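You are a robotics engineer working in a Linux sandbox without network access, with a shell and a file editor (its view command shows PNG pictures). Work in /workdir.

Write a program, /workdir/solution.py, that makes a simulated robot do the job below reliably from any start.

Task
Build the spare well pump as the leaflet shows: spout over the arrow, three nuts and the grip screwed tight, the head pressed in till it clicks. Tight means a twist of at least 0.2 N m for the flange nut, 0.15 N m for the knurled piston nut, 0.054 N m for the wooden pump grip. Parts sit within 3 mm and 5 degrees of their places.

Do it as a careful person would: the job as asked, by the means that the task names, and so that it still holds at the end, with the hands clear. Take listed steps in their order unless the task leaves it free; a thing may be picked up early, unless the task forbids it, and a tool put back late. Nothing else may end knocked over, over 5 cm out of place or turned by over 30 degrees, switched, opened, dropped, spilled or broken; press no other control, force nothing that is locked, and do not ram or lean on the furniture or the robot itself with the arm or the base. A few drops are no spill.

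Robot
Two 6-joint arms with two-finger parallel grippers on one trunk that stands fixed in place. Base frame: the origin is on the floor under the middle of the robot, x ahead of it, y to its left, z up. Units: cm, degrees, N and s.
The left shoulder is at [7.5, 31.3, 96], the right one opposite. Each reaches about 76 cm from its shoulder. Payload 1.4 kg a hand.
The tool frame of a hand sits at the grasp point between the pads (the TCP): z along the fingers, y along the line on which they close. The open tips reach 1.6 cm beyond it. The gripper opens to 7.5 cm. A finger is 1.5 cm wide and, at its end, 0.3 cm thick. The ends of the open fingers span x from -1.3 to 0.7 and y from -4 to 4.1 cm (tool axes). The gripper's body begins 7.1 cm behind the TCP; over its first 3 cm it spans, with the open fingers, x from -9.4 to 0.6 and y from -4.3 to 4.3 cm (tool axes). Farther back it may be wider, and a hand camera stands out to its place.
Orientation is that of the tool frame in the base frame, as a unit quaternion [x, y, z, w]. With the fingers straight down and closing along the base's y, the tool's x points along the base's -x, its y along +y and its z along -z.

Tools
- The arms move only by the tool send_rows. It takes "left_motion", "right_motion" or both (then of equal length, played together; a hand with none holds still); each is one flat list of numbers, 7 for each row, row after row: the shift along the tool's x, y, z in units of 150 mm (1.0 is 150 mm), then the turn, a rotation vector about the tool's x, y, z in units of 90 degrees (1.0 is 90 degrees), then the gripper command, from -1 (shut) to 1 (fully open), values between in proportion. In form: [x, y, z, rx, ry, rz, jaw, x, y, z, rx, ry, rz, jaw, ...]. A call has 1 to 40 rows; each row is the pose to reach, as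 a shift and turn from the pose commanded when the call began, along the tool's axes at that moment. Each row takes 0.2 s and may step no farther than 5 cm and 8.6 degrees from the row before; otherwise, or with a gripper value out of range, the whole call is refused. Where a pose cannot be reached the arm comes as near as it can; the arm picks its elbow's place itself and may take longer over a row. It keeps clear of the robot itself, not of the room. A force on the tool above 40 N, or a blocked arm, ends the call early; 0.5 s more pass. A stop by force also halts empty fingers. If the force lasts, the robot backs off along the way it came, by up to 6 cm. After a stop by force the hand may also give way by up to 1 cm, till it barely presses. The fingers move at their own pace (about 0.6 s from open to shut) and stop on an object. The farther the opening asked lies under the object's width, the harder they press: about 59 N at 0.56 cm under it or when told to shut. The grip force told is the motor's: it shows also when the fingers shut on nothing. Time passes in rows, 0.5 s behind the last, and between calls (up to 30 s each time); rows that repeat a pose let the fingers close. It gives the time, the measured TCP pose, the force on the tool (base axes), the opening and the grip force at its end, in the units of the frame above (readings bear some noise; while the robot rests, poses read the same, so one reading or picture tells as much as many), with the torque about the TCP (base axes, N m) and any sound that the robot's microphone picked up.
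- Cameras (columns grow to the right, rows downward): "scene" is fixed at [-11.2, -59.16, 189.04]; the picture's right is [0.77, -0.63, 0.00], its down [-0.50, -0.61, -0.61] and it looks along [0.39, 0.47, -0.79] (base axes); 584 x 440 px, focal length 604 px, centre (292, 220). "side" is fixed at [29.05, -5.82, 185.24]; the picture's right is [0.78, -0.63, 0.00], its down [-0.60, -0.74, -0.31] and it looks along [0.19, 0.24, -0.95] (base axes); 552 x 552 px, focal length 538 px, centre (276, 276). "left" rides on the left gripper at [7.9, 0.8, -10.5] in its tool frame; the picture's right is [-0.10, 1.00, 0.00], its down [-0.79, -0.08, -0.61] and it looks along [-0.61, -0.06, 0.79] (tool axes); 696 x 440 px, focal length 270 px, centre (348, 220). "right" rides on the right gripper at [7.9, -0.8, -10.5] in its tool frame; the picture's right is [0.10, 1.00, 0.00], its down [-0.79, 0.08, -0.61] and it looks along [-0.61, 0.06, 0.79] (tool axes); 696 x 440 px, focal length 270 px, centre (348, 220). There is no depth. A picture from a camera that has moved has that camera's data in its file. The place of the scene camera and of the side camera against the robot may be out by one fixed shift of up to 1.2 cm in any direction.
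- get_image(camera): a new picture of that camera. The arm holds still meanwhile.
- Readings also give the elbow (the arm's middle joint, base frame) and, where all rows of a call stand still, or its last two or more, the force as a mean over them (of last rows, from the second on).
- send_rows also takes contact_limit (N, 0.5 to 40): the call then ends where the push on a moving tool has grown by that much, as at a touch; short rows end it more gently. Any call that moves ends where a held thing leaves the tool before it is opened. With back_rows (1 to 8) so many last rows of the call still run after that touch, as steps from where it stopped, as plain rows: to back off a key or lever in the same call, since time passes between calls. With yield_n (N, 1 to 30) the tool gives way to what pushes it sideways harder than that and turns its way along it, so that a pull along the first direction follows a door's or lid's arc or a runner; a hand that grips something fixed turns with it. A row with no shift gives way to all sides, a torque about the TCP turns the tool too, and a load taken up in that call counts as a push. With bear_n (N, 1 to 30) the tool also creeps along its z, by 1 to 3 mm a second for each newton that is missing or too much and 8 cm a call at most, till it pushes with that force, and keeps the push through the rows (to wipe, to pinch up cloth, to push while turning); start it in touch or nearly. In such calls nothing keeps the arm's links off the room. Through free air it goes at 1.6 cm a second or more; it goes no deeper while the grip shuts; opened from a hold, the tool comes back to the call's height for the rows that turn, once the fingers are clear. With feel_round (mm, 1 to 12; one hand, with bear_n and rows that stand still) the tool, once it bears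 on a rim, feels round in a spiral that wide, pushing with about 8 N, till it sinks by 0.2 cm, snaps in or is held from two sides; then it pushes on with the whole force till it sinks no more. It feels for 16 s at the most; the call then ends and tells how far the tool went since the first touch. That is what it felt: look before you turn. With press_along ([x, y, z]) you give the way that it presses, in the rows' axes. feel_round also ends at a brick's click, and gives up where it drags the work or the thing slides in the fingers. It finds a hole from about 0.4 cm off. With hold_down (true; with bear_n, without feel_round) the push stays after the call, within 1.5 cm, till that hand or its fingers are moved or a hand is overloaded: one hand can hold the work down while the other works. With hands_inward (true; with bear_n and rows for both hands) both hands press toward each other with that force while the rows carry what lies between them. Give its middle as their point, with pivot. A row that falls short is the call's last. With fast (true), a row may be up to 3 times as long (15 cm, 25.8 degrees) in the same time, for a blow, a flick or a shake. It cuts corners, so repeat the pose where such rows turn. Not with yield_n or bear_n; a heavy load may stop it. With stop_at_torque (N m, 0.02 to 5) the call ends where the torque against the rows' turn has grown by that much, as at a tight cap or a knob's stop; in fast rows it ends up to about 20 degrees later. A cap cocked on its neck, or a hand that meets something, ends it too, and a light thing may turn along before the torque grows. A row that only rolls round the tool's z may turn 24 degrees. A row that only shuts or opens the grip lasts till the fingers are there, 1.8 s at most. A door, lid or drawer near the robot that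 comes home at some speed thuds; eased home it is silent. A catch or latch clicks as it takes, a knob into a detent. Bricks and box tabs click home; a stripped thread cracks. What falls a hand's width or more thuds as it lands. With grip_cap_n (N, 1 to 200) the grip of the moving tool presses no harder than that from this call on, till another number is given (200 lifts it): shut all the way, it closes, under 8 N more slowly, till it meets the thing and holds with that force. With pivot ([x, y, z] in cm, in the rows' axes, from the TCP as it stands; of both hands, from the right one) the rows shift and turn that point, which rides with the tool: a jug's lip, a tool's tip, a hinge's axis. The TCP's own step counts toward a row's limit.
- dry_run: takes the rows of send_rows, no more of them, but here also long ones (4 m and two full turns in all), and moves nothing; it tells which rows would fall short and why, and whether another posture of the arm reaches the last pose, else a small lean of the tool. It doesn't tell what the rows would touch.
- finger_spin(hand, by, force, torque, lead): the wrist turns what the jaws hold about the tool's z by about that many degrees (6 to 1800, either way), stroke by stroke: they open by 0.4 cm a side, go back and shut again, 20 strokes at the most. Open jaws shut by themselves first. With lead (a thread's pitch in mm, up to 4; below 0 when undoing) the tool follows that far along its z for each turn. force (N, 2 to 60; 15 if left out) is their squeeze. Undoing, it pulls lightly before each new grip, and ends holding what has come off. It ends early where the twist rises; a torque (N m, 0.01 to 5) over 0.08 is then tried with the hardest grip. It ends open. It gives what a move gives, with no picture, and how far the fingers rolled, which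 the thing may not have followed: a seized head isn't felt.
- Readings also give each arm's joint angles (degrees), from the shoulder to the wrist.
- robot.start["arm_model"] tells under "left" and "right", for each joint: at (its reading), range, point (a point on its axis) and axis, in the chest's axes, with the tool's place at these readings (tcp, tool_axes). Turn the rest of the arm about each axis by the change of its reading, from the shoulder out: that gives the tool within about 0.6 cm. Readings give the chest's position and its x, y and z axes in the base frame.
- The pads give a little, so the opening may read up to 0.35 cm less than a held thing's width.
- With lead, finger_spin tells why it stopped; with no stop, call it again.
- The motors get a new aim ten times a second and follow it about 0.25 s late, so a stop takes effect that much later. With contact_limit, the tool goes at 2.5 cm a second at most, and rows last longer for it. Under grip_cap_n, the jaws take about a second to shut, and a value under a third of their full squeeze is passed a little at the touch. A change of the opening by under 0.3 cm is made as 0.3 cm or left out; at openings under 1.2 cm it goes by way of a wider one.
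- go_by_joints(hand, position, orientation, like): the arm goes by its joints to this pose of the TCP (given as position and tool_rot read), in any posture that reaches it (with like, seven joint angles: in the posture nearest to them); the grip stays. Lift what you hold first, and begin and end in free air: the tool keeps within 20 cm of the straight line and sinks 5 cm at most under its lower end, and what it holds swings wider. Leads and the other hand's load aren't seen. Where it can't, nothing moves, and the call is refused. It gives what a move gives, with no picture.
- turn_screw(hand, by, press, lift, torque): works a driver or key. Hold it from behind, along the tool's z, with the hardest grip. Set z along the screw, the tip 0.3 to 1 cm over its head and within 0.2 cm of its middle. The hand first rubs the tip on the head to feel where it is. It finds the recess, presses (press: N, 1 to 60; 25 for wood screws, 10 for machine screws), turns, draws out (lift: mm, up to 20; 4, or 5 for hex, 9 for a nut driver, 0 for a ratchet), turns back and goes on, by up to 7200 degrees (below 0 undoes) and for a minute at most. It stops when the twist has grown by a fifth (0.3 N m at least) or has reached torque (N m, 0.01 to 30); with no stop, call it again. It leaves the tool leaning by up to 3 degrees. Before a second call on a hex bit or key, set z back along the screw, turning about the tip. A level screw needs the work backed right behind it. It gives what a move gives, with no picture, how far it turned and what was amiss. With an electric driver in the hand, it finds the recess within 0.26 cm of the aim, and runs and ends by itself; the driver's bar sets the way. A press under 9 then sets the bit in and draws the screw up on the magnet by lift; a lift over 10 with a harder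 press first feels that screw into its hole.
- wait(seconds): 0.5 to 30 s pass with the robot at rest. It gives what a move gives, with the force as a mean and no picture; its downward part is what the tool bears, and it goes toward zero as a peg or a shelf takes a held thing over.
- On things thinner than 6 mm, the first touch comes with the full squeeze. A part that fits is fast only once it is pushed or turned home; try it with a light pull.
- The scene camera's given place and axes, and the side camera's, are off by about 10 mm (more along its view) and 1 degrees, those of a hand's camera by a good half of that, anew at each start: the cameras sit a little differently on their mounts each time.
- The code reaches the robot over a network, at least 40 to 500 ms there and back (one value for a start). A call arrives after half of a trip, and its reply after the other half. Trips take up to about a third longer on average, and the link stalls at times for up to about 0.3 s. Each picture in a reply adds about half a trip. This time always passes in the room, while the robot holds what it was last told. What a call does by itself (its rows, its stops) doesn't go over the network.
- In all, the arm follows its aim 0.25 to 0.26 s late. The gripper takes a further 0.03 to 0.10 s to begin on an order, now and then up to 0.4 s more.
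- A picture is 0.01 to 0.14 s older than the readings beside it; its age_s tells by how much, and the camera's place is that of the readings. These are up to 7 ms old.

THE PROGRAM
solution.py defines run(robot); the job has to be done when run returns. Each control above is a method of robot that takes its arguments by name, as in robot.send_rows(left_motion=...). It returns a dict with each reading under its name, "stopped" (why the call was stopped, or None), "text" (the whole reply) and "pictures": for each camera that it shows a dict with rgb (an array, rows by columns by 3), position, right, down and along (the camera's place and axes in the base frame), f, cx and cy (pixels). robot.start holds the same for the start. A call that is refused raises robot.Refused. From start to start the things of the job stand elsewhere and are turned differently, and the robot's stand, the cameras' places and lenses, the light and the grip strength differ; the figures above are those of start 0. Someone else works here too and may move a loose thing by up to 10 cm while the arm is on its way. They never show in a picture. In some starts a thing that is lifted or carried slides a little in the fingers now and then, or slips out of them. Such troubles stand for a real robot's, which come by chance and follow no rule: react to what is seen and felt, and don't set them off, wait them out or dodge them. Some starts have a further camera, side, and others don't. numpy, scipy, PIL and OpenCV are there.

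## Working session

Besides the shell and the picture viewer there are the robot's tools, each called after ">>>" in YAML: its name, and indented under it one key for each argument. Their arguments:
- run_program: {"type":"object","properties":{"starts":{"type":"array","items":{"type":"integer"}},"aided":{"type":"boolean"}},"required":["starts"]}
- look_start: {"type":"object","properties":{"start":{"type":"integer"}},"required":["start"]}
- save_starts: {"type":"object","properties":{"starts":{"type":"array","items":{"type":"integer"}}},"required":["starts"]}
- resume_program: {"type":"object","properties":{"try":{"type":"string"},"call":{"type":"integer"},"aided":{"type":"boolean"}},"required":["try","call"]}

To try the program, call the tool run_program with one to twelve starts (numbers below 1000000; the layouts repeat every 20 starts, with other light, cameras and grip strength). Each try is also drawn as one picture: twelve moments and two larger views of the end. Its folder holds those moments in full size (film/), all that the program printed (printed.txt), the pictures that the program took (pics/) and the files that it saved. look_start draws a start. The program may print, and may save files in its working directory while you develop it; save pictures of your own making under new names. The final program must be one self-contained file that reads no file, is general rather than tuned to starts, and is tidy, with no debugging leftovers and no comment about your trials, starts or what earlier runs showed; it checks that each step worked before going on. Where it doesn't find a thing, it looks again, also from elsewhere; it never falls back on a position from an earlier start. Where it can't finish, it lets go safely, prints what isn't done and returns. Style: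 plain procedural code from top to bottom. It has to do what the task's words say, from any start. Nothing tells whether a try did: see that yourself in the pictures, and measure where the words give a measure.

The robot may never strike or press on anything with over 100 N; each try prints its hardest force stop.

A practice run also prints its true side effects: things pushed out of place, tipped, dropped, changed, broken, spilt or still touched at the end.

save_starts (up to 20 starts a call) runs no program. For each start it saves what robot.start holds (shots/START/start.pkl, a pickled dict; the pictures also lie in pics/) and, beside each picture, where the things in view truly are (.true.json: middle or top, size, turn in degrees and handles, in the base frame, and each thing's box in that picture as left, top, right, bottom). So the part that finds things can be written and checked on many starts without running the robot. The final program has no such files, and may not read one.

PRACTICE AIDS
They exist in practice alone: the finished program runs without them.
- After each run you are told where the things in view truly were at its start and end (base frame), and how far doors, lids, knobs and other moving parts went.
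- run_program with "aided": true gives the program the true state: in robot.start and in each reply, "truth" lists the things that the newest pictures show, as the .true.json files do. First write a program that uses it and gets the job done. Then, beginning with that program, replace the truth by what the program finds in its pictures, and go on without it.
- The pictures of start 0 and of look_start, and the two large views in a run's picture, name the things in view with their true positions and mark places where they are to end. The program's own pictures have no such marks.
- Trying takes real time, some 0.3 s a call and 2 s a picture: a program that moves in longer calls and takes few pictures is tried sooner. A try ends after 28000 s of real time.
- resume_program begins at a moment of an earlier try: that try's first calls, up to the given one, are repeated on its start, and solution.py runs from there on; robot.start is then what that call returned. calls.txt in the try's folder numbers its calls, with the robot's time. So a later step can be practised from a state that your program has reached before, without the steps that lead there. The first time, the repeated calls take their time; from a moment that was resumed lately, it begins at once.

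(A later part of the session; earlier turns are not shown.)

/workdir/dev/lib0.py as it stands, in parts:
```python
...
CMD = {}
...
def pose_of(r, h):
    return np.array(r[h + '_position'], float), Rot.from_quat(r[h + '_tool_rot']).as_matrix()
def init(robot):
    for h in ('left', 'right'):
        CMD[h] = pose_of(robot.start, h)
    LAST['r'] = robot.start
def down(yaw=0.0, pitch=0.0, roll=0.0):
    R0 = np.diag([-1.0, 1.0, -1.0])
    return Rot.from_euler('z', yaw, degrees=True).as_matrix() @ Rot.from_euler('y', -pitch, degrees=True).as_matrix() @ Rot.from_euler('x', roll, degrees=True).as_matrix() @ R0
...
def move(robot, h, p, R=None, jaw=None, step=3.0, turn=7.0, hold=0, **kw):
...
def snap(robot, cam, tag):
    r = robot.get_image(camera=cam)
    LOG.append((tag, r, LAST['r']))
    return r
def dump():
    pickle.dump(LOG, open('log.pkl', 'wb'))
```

View /workdir/v/a.png

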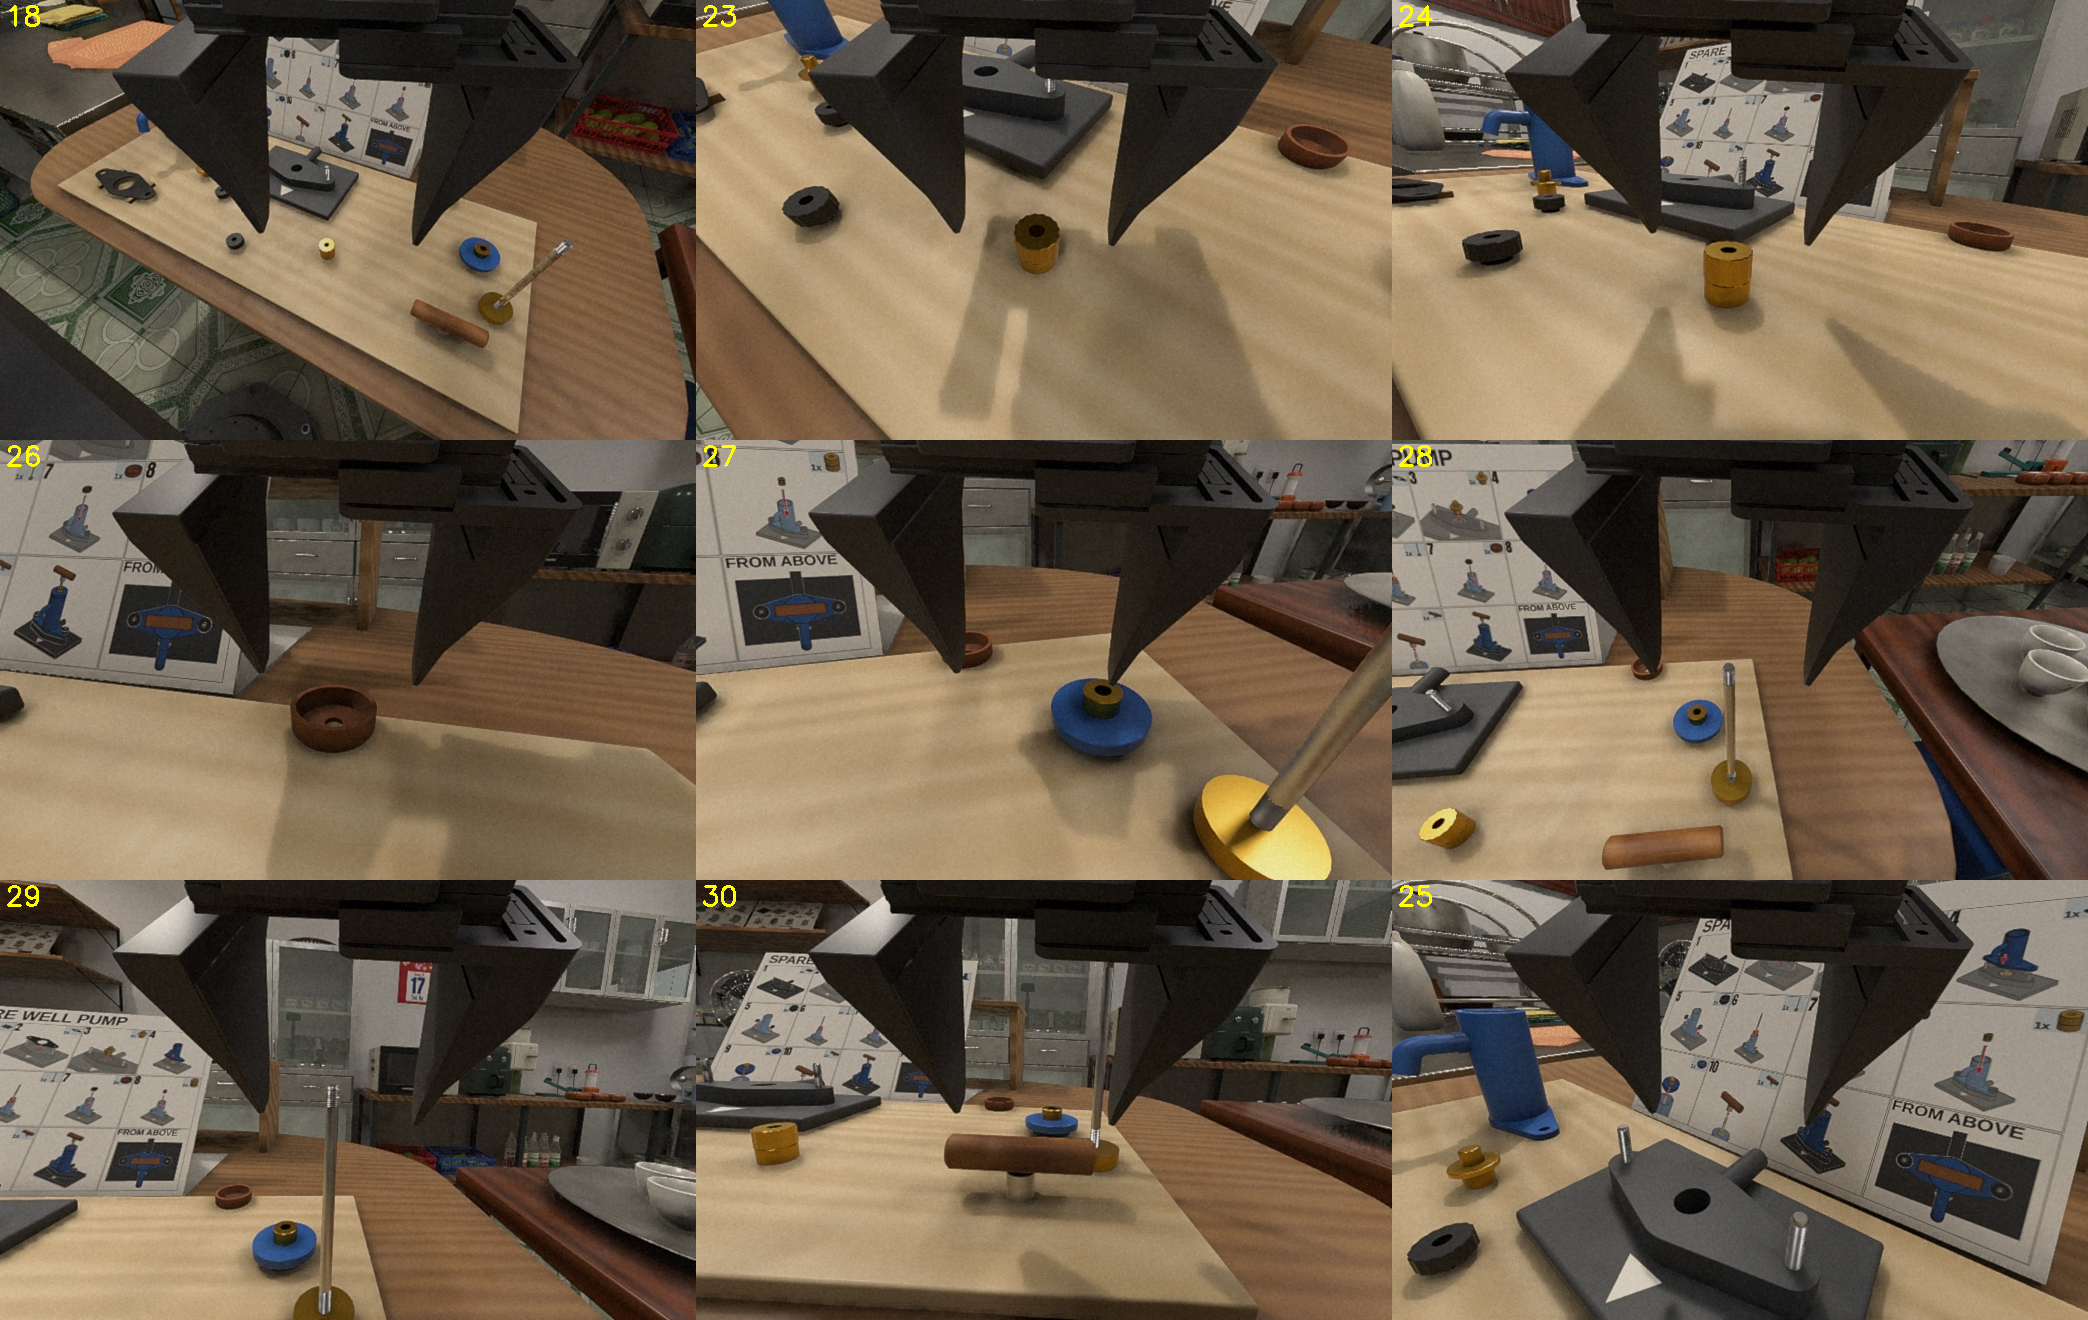

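```bash
cd /workdir; cat > dev/sfm.py <<'EOF'
import cv2,numpy as np,pickle,sys,itertools
from scipy.spatial.transform import Rotation as Rot
from scipy.optimize import least_squares
from scipy.sparse import lil_matrix, coo_matrix, diags
from scipy.sparse.linalg import spsolve
np.set_printoptions(precision=2, suppress=True, linewidth=180)
L=pickle.load(open(sys.argv[1]+'/log.pkl','rb'))
V=[]
for tag,r,last in L:
    h,p=list(r['pictures'].items())[0]
    V.append(dict(h=h,rgb=p['rgb'],c=np.array(p['position']),R=np.array([p['right'],p['down'],p['along']]).T,f=p['f'],cx=p['cx'],cy=p['cy'],last=last))
for v in V:
    u,_,vt=np.linalg.svd(v['R']); v['R']=u@vt
masks={}
for h in ('left','right'):
    st=np.array([cv2.cvtColor(v['rgb'],cv2.COLOR_RGB2GRAY) for v in V if v['h']==h])
    m=(np.percentile(st,85,axis=0)<95).astype(np.uint8)
    m[:150]=0
    m=cv2.dilate(cv2.morphologyEx(m,cv2.MORPH_CLOSE,np.ones((25,25))),np.ones((15,15)))
    masks[h]=255*(1-m)
sift=cv2.SIFT_create(4000,contrastThreshold=0.015,enable_precise_upscale=True)
for v in V:
    k,d=sift.detectAndCompute(cv2.cvtColor(v['rgb'],cv2.COLOR_RGB2GRAY),masks[v['h']])
    v['k']=np.array([x.pt for x in k]); d=np.sqrt(d/d.sum(1,keepdims=True)); v['d']=d
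    v['n']=(v['k']+0.5-[v['cx'],v['cy']])/v['f']
parent={}
def find(a):
    while parent.setdefault(a,a)!=a: a=parent[a]
    return a
for i,j in itertools.combinations(range(len(V)),2):
    a,b=V[i],V[j]
    S=a['d']@b['d'].T; best=S.argmax(1); s=np.sort(S,1)[:,-2:]
    D=np.sqrt(np.maximum(2-2*s,0)); ok=(D[:,1]<0.78*D[:,0])&(S.argmax(0)[best]==np.arange(len(best)))
    ia=np.nonzero(ok)[0]; ib=best[ia]
    if len(ia)<15: continue
    E,m=cv2.findEssentialMat(a['n'][ia],b['n'][ib],np.eye(3),cv2.RANSAC,0.999,1.0/270)
    if m is None or m.sum()<15: continue
    for x,y in zip(ia[m.ravel()>0],ib[m.ravel()>0]): parent[find((i,x))]=find((j,y))
tr={}
for a in list(parent): tr.setdefault(find(a),[]).append(a)
tr=[t for t in tr.values() if len(t)>=3 and len({i for i,_ in t})==len(t)]
print('tracks',len(tr))
C=np.array([v['c'] for v in V]); R=np.array([v['R'] for v in V])
def tri(t):
    A=np.zeros((3,3)); b=np.zeros(3)
    for i,k in t:
        d=R[i]@np.r_[V[i]['n'][k],1]; d/=np.linalg.norm(d); M=np.eye(3)-np.outer(d,d); A+=M; b+=M@C[i]
    X=np.linalg.solve(A+1e-6*np.eye(3),b)
    i,k=t[0]; d=R[i]@np.r_[V[i]['n'][k],1]
    z=((X-C[i])@R[i])[2]
    if z<15 or z>400: X=C[i]+d*100
    return X
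X=np.array([tri(t) for t in tr])
ci=np.array([i for t in tr for i,k in t]); pi=np.array([n for n,t in enumerate(tr) for _ in t]); ob=np.array([V[i]['n'][k] for t in tr for i,k in t])
C0,R0=C.copy(),R.copy(); nc=len(V)
def skew(a):
    z=np.zeros(len(a)); return np.array([[z,-a[:,2],a[:,1]],[a[:,2],z,-a[:,0]],[-a[:,1],a[:,0],z]]).transpose(2,0,1)
fs=np.ones(2); k1=np.zeros(2); hi=np.array([V[i]['h']=='right' for i in ci]).astype(int)
for it,sc in enumerate([30]*5+[10]*5+[3]*8+[1]*8+[0.6]*15):
    d=X[pi]-C[ci]; P=np.einsum('ni,nij->nj',d,R[ci]); z=np.maximum(P[:,2],3)
    n=P[:,:2]/z[:,None]; r2=(n**2).sum(1,keepdims=True)
    res=(n*fs[hi,None]*(1+k1[hi,None]*r2)-ob)*270; e=np.linalg.norm(res,axis=1); w=1/np.sqrt(1+(e/sc)**2)/(0.5*sc)
    Jp=np.zeros((len(ci),2,3)); Jp[:,0,0]=Jp[:,1,1]=1/z; Jp[:,:,2]=-n/z[:,None]; Jp*=270
    JX=Jp@R[ci].transpose(0,2,1); JR=JX@skew(d)
    blk=np.concatenate([-JX,JR,JX,270*n[:,:,None],270*(n*r2)[:,:,None]],2)*w[:,None,None]
    cols=np.concatenate([ci[:,None]*6+np.arange(6),nc*6+4+pi[:,None]*3+np.arange(3),nc*6+hi[:,None],nc*6+2+hi[:,None]],1)
    J=coo_matrix((blk.ravel(),(np.repeat(np.arange(2*len(ci)),11),np.repeat(cols,2,0).ravel())),shape=(2*len(ci),nc*6+4+3*len(X))).tocsr()
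    free=len(sys.argv)>2 and it>20
    pw=np.r_[np.tile([1/1.5]*3+[1/0.08]*3,nc),[1 if free else 1e6]*4,np.full(3*len(X),1/60)]
    pr=np.r_[np.c_[C-C0,Rot.from_matrix(R@R0.transpose(0,2,1)).as_rotvec()].ravel(),np.zeros(4+3*len(X))]
    dx=spsolve((J.T@J+diags(pw**2)).tocsc(),-(J.T@(res*w[:,None]).ravel()+pw**2*pr))
    dc=dx[:nc*6].reshape(-1,6); C+=dc[:,:3]; R=Rot.from_rotvec(dc[:,3:]).as_matrix()@R; X+=dx[nc*6+4:].reshape(-1,3); fs+=dx[nc*6:nc*6+2]; k1+=dx[nc*6+2:nc*6+4]
print('median',np.median(e),(e<1).mean(),fs.round(4).tolist(),k1.round(4).tolist())
for i,v in enumerate(V):
    v['Ct'],v['Rt']=C[i],R[i]
    print(i,v['h'],((ci==i)&(e<1)).sum(),'dC',C[i]-C0[i],'dR',Rot.from_matrix(R[i]@R0[i].T).as_rotvec(degrees=True),'dRcam',Rot.from_matrix(R0[i].T@R[i]).as_rotvec(degrees=True),np.array(v['last'][v['h']+'_joint angles'])[[0,1,3,4,5,6]].round())
    for k in ('k','d','n'): del v[k]
pickle.dump((V,X),open(sys.argv[1]+'/sfm.pkl','wb'))
EOF
time python3 dev/sfm.py runs/005_start1 free | head -2;  python3 dev/sfm.py runs/005_start1
```

```text
tracks 608
median 0.25051831122429535 0.8296349319971367 [1.0002, 1.0001] [-0.0001, 0.0003]
tracks 608
median 0.2516114860842439 0.8296349319971367 [1.0, 1.0] [-0.0, 0.0]
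0 left 84 dC [ 0.08 -0.23  0.02] dR [-2.86 -1.26 -0.28] dRcam [-2.38 -1.78 -1.01] [20. 14. 84. 82. 90.  0.]
1 left 112 dC [ 0.23 -0.4  -0.13] dR [-3.32 -0.72 -0.1 ] dRcam [-3.4  -0.15  0.01] [ 27.  10.  89.  81.  90. -44.]
2 left 151 dC [-0.17 -0.2   0.52] dR [-2.32 -1.59 -0.44] dRcam [-0.52 -2.46 -1.34] [14. 10. 89. 81. 90. 44.]
3 left 94 dC [-0.05 -0.32  0.13] dR [-3.05  0.05 -0.63] dRcam [-1.74 -1.89 -1.76] [ 36.  29.  73.  70. 106.   6.]
4 left 94 dC [ 0.08 -0.04 -0.12] dR [-2.79 -1.29 -0.33] dRcam [-2.59 -1.63 -0.42] [24. 29. 72. 70. 74. -6.]
5 left 118 dC [-0.1   0.01  0.03] dR [-2.12 -1.29 -1.13] dRcam [-2.09 -1.58 -0.76] [19. 29. 73. 53. 90. -0.]
6 left 58 dC [-0.33  0.01 -0.07] dR [-2.06 -2.67  0.34] dRcam [-2.86 -1.56 -0.95] [  0.  18. 100.  76.  90.   0.]
7 left 33 dC [-0.6   0.04 -0.35] dR [-1.98 -2.65  0.25] dRcam [-2.76 -1.69 -0.71] [-2. 40. 79. 80. 90.  0.]
8 left 35 dC [-0.35  0.2   0.13] dR [-1.98 -2.31 -0.79] dRcam [-2.43 -1.93 -0.5 ] [ -2.  33. 113.  34.  90.   0.]
9 left 18 dC [1.51 1.58 1.28] dR [-1.32 -1.62 -3.59] dRcam [-1.86 -3.71  0.2 ] [ -2.  12. 149. -11.  90.   0.]
10 left 142 dC [-0.54  0.33 -0.12] dR [-1.59 -2.03 -0.45] dRcam [-2.15 -1.27 -0.79] [-1. 40. 65. 65. 90.  0.]
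11 left 160 dC [-0.63  0.4   0.12] dR [-1.29 -1.78 -0.79] dRcam [-1.89 -1.23 -0.59] [-1. 38. 75. 48. 90.  0.]
12 left 59 dC [-0.36 -0.   -0.01] dR [-2.34 -1.57 -0.68] dRcam [-2.31 -1.57 -0.76] [15. 30. 88. 52. 90. -0.]
13 left 23 dC [-0.69  0.03  0.06] dR [-2.25 -1.65 -0.71] dRcam [-2.32 -1.55 -0.7 ] [14. 43. 90. 37. 90. -0.]
14 left 0 dC [0. 0. 0.] dR [0. 0. 0.] dRcam [0. 0. 0.] [25. 53. 77. 50. 90.  0.]
15 left 50 dC [-0.53  0.08  0.84] dR [-2.1  -1.01 -1.16] dRcam [-1.98 -1.4  -0.94] [ 25.  30. 124.  -9.  90.   0.]
16 left 70 dC [-0.41  0.3  -0.02] dR [-2.43 -0.65 -0.96] dRcam [-1.98 -1.5  -1.02] [31. 57. 57. 41. 90.  0.]
17 left 72 dC [-0.55  0.08  0.55] dR [-1.81 -1.12 -1.53] dRcam [-2.03 -1.49 -0.71] [ 30.  37. 101.  -3.  90.   0.]
18 right 97 dC [ 0.61 -0.14 -0.39] dR [ 0.88  1.12 -1.11] dRcam [0.57 0.35 1.67] [22.  7. 92. 81. 90. -1.]
19 right 84 dC [ 0.63 -0.1  -0.63] dR [ 0.94  0.85 -1.41] dRcam [-0.74 -0.04  1.74] [ 29.   4.  96.  80.  90. -43.]
20 right 138 dC [ 0.4  -0.13 -0.15] dR [ 1.01  1.28 -1.14] dRcam [ 1.56 -0.33  1.18] [16.  4. 96. 80. 90. 43.]
21 right 77 dC [ 0.44 -0.09 -0.49] dR [ 0.53  1.5  -1.19] dRcam [ 0.57 -0.17  1.9 ] [23. 23. 82. 67. 74. -6.]
22 right 97 dC [ 0.6  -0.22 -0.41] dR [ 1.05  1.57 -1.29] dRcam [1.07 0.44 1.97] [ 36.  23.  82.  67. 106.   6.]
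23 right 0 dC [0. 0. 0.] dR [0. 0. 0.] dRcam [0. 0. 0.] [28. 49. 82. 49. 90.  0.]
24 right 45 dC [ 0.03 -0.09  0.1 ] dR [ 1.01  1.78 -0.49] dRcam [0.98 0.13 1.86] [ 28.  27. 128. -10.  90.   0.]
25 right 68 dC [ 0.13 -0.43 -0.59] dR [ 0.95  2.19 -0.61] dRcam [1.21 0.27 2.13] [32. 54. 60. 36. 90.  0.]
26 right 62 dC [-0.31 -0.08 -0.44] dR [ 1.02  1.53 -0.8 ] dRcam [ 1.36 -0.19  1.47] [ 6. 58. 69. 23. 90.  0.]
27 right 22 dC [-0.3  -0.06 -0.15] dR [ 1.23  1.41 -1.16] dRcam [ 1.69 -0.46  1.34] [ 3. 41. 93. 27. 97. 20.]
28 right 131 dC [ 0.4  -0.18 -0.36] dR [ 0.94  0.93 -1.05] dRcam [ 1.01 -0.16  1.34] [-9. 20. 93. 58. 91.  0.]
29 right 82 dC [ 0.48 -0.21  0.29] dR [ 1.46  0.91 -0.31] dRcam [ 1.06 -0.06  1.39] [ -9.  -7. 142.   0.  90.  -0.]
30 right 42 dC [ 0.3  -0.14  0.37] dR [ 1.37  0.82 -0.64] dRcam [ 0.8  -0.28  1.5 ] [ -1.   2. 158. -20.  90.   0.]
real	0m27.422s
user	0m43.359s
sys	0m0.804s
```

```bash
cd /workdir; cat > dev/e4.py <<'EOF'
def truth(robot, name):
    r = robot.get_image(camera='scene')
    for t in r['truth']:
        if name in t['name']: print('   TRUTH', t)
def run(robot):
    init(robot)
    h = 'left'
    R = down(-22, 25)
    move(robot, h, [40, 12, 90], R)
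    p = np.array([50, 10, 84.])
    for k in range(3):
        q = p + [0.3 * k, -0.2 * k, 0]
        c = q.copy()
        for i in range(4):
            r = move(robot, h, c, R)
            e = q - pose_of(r, h)[0]
            print('      resid', e)
            c = c + e
    r = robot.wait(seconds=2); print(pose_of(r, h)[0] - q)
    move(robot, h, [53.6, 9, 84], R, jaw=0.2)
    move(robot, h, [53.6, 9, 78.6], R, step=1, hold=1)
    snap(robot, h, 'a')
    move(robot, h, [53.6, 9, 78.6], R, jaw=-1, hold=4)
    snap(robot, h, 'a')
    r = robot.wait(seconds=1); print(r['left_force'])
    move(robot, h, [49.6, 11, 78.6], R, step=0.5, hold=2)
    truth(robot, 'foot')
    snap(robot, h, 'a')
    move(robot, h, [49.6, 11, 81.6], R, step=0.5, hold=2)
    truth(robot, 'foot')
    move(robot, h, [49.6, 11, 78.8], R, step=0.5, hold=2)
    move(robot, h, [47.6, 18, 78.8], R, step=0.5, hold=2)
    truth(robot, 'foot')
    move(robot, h, CMD[h][0], R, jaw=1, hold=3)
    move(robot, h, CMD[h][0] + [0, 0, 8], R)
    dump()
EOF
cat dev/lib0.py dev/e4.py > solution.py
```

```text
(no output)
```

>>> run_program:
  starts: [1]
  aided: true

```text
start 1: the program ran to its end; ended at 37 s after 30 calls; force stops 0; side effects: none; picture: runs/006_start1/film.png
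truly, at the start (base frame, cm): pump foot middle [53.6, 2.0, 76.4], turned -90.0 degrees; rubber gasket middle [37.0, 31.0, 74.1], turned -90.0 degrees; brass poppet middle [46.6, 19.7, 74.8], turned -60.0 degrees; pump barrel middle [50.4, 31.0, 79.4], turned -90.0 degrees; pump piston middle [43.6, -35.5, 81.4], turned 82.0 degrees; leather seal middle [61.3, -24.3, 73.9], turned -168.0 degrees; flange nut middle [43.6, 12.4, 74.0], turned -70.0 degrees; flange nut middle [36.2, 2.9, 74.0], turned 74.0 degrees; knurled piston nut middle [41.3, -11.0, 74.5], turned 5.0 degrees; pump head middle [51.0, -32.0, 74.6], turned -90.0 degrees; wooden pump grip middle [38.0, -30.0, 75.1], turned -90.0 degrees; pump board middle [47.0, 2.0, 73.2], turned -90.0 degrees
truly, at the end (base frame, cm): pump foot middle [49.1, 8.9, 76.4], turned -80.0 degrees; rubber gasket middle [37.0, 31.0, 74.1], turned -90.0 degrees; brass poppet middle [46.6, 19.7, 74.8], turned -60.0 degrees; pump barrel middle [50.4, 31.0, 79.4], turned -90.0 degrees; pump piston middle [43.6, -35.5, 81.4], turned 82.0 degrees; leather seal middle [61.3, -24.3, 73.9], turned -168.0 degrees; flange nut middle [39.4, 15.9, 74.0], turned -112.0 degrees; flange nut middle [36.2, 2.9, 74.0], turned 75.0 degrees; knurled piston nut middle [41.3, -11.0, 74.5], turned 5.0 degrees; pump head middle [51.0, -32.0, 74.6], turned -90.0 degrees; wooden pump grip middle [38.0, -30.0, 75.1], turned -90.0 degrees; pump board middle [47.0, 2.0, 73.2], turned -90.0 degrees; pump leaflet middle [73.8, 4.5, 85.3], turned -89.0 degrees
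ft cmd [50.24  9.91 84.16] err [ 0.07 -0.05 -0.12] rot [ 0.04 -0.08 -0.08] F [-3.2, 1.5, -0.1] T [-0.02, -0.01, -0.04] gap 7.5 t 8.8 []
      resid [-0.01 -0.06 -0.04]
left cmd [50.6  9.6 84. ] err [ 0.09 -0.03  0.06] rot [ 0.02 -0.3  -0.18] F [-2.4, 0.7, 0.5] T [0.01, -0.01, -0.01] gap 7.5 t 9.7 []
      resid [-0.09  0.03 -0.06]
left cmd [50.51  9.63 83.94] err [0.11 0.02 0.03] rot [ 0.02 -0.19 -0.07] F [0.9, -0.1, 0.5] T [0.01, 0.0, 0.02] gap 7.5 t 10.5 []
      resid [-0.02 -0.05  0.03]
left cmd [50.49  9.58 83.97] err [ 0.1   0.06 -0.02] rot [ 0.04 -0.19 -0.18] F [0.9, 0.1, 0.8] T [0.0, 0.01, 0.03] gap 7.5 t 11.3 []
      resid [ 0.01 -0.04  0.05]
left cmd [50.5   9.54 84.02] err [ 0.11  0.02 -0.01] rot [ 0.04 -0.19 -0.18] F [-1.8, 0.2, 0.2] T [0.03, -0.04, -0.02] gap 7.5 t 12.1 []
      resid [-0.01  0.04 -0.01]
[ 0.01 -0.05  0.01]
left cmd [53.6  9.  84. ] err [-0.04 -0.08  0.11] rot [ 0.1  -0.32 -0.04] F [-4.1, 1.5, 0.2] T [0.03, -0.01, 0.01] gap 4.5 t 15.7 []
left cmd [53.6  9.  78.6] err [ 0.02 -0.01  0.16] rot [ 0.1  -0.32 -0.04] F [0.3, -0.4, 0.6] T [0.01, 0.01, -0.02] gap 4.5 t 17.7 []
left cmd [53.6  9.  78.6] err [ 0.   -0.08  0.13] rot [-0.12 -0.16  0.01] F [1.1, -1.0, 2.0] T [0.21, -0.04, 0.1] gap 0.73 t 19.9 []
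[0.9, -1.6, 1.7]
left cmd [49.6 11.  78.6] err [ 1.63 -1.06  0.14] rot [-2.07 -3.63 -0.16] F [9.0, -6.7, -3.6] T [0.24, -0.16, 0.04] gap 0.73 t 24.4 []
   TRUTH {'name': 'pump foot', 'centre': [52.2, 3.0, 76.4], 'size': [20.0, 13.8, 6.4], 'yaw': -82.0, 'tilt': 0, 'foot_top_z': [73.2, 79.6]}
left cmd [49.6 11.  81.6] err [-1.32  0.56 -1.64] rot [ 1.88  3.23 -0.67] F [1.8, -2.3, -20.6] T [0.46, -0.22, -0.02] gap 0.73 t 27.2 []
   TRUTH {'name': 'pump foot', 'centre': [50.0, 5.3, 76.9], 'size': [20.0, 13.8, 6.4], 'yaw': -74.0, 'tilt': 3, 'foot_top_z': [73.2, 80.6]}
left cmd [49.6 11.  78.8] err [-1.61  0.85  0.01] rot [ 2.17  3.65 -0.51] F [-2.8, 1.2, 10.4] T [0.13, 0.02, -0.1] gap 0.72 t 29.6 []
left cmd [47.6 18.  78.8] err [ 0.25 -2.1  -0.04] rot [-4.63 -0.86 -2.42] F [4.0, -10.5, -9.5] T [0.34, -0.23, -0.04] gap 0.77 t 33.6 []
   TRUTH {'name': 'pump foot', 'centre': [49.1, 8.9, 76.4], 'size': [20.0, 13.8, 6.4], 'yaw': -80.0, 'tilt': 0, 'foot_top_z': [73.2, 79.6]}
left cmd [47.6 18.  78.8] err [ 0.05 -0.19 -0.05] rot [-0.08  0.06  0.  ] F [2.2, -0.5, -0.3] T [0.03, 0.0, 0.01] gap 7.47 t 35.5 []
left cmd [47.6 18.  86.8] err [-0.18 -0.08 -0.11] rot [-0.07  0.08  0.03] F [-0.1, -1.2, -1.4] T [-0.01, -0.06, -0.06] gap 7.47 t 36.7 []
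```

```bash
cd /workdir; head -22 runs/006_start1/printed.txt | cut -c1-200; python3 -c "
import cv2,numpy as np,pickle
L=pickle.load(open('runs/006_start1/log.pkl','rb'))
ims=[list(r['pictures'].values())[0]['rgb'][::-1,::-1,::-1].copy() for _,r,_ in L]
cv2.imwrite(f'v/a.png',np.hstack(ims))
"
```

```text
left cmd [40. 12. 90.] err [-0.09 -0.05  0.05] rot [0.1  0.16 0.4 ] F [-2.2, 0.8, -0.5] T [-0.03, 0.05, -0.02] gap 7.5 t 1.6 []
left cmd [50. 10. 84.] err [-0.26 -0.1   0.15] rot [0.12 0.04 0.18] F [-0.3, -0.3, 0.8] T [0.05, -0.02, 0.04] gap 7.5 t 3.0 []
      resid [ 0.26  0.1  -0.15]
left cmd [50.26 10.1  83.85] err [-0.09 -0.16  0.17] rot [ 0.1  -0.06  0.19] F [-3.8, 1.6, 0.5] T [0.05, -0.02, 0.0] gap 7.5 t 3.8 []
      resid [-0.17  0.06 -0.02]
left cmd [50.09 10.16 83.83] err [ 0.04 -0.03  0.02] rot [ 0.12 -0.09  0.06] F [2.6, -0.3, 0.6] T [0.03, 0.04, 0.0] gap 7.5 t 4.6 []
      resid [-0.13 -0.13  0.15]
left cmd [49.96 10.03 83.98] err [ 0.12 -0.06  0.03] rot [ 0.13 -0.21 -0.05] F [4.8, -2.5, -0.4] T [-0.03, -0.02, -0.02] gap 7.5 t 5.5 []
      resid [-0.08  0.03 -0.01]
left cmd [50.3  9.8 84. ] err [-0.01 -0.03  0.03] rot [ 0.15 -0.21 -0.16] F [-2.0, 0.5, -0.5] T [-0.01, 0.0, 0.01] gap 7.5 t 6.3 []
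      resid [ 0.01  0.03 -0.03]
left cmd [50.31  9.83 83.97] err [ 0.13 -0.11  0.03] rot [ 0.02 -0.19 -0.07] F [-2.2, 1.0, -1.4] T [-0.01, -0.02, -0.02] gap 7.5 t 7.1 []
      resid [-0.14  0.08  0.  ]
left cmd [50.17  9.91 83.97] err [ 0.06 -0.11 -0.16] rot [ 0.17 -0.1  -0.16] F [1.3, -0.4, -0.8] T [0.0, 0.03, -0.04] gap 7.5 t 7.9 []
      resid [0.07 0.   0.19]
left cmd [50.24  9.91 84.16] err [ 0.07 -0.05 -0.12] rot [ 0.04 -0.08 -0.08] F [-3.2, 1.5, -0.1] T [-0.02, -0.01, -0.04] gap 7.5 t 8.8 []
      resid [-0.01 -0.06 -0.04]
left cmd [50.6  9.6 84. ] err [ 0.09 -0.03  0.06] rot [ 0.02 -0.3  -0.18] F [-2.4, 0.7, 0.5] T [0.01, -0.01, -0.01] gap 7.5 t 9.7 []
      resid [-0.09  0.03 -0.06]
left cmd [50.51  9.63 83.94] err [0.11 0.02 0.03] rot [ 0.02 -0.19 -0.07] F [0.9, -0.1, 0.5] T [0.01, 0.0, 0.02] gap 7.5 t 10.5 []
      resid [-0.02 -0.05  0.03]
left cmd [50.49  9.58 83.97] err [ 0.1   0.06 -0.02] rot [ 0.04 -0.19 -0.18] F [0.9, 0.1, 0.8] T [0.0, 0.01, 0.03] gap 7.5 t 11.3 []
```

View /workdir/v/a.png

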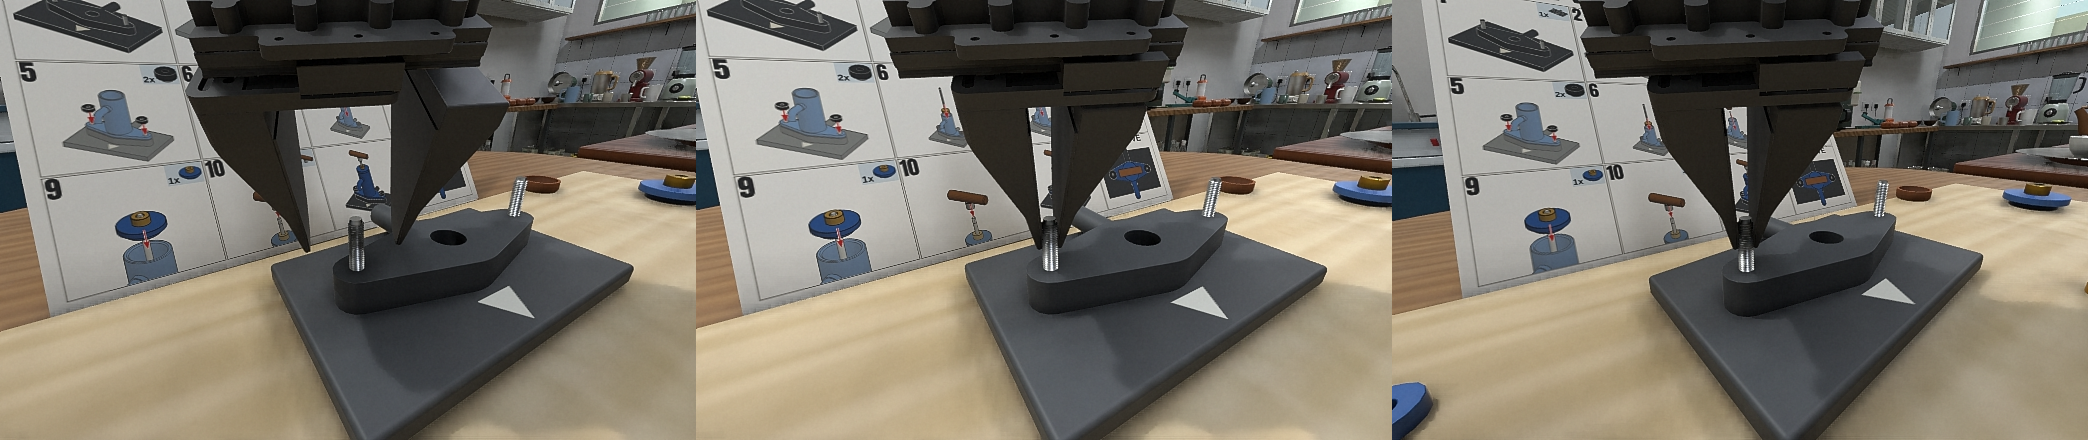

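```bash
cd /workdir
python3 -c "
import cv2,numpy as np,pickle
L=pickle.load(open('runs/005_start1/log.pkl','rb'))
ims=[list(r['pictures'].values())[0]['rgb'][::-1,::-1,::-1].copy() for _,r,_ in L]
def c(i,x,y,s=110,k=4): return cv2.resize(ims[i][y-s//2:y+s//2,x-s//2:x+s//2],(400,400),interpolation=cv2.INTER_CUBIC)
t=[c(15,183,305),c(15,346,295,80),c(24,336,272,90),c(26,333,278),c(27,405,278,130),c(30,325,290,170),c(29,333,225,70),c(29,325,395,90),c(16,225,365,110),c(11,353,300,130)]
cv2.imwrite('v/a.png',(255*(np.vstack([np.hstack(t[:5]),np.hstack(t[5:])])/255)**0.7).astype(np.uint8))
"
```

```text
(no output)
```

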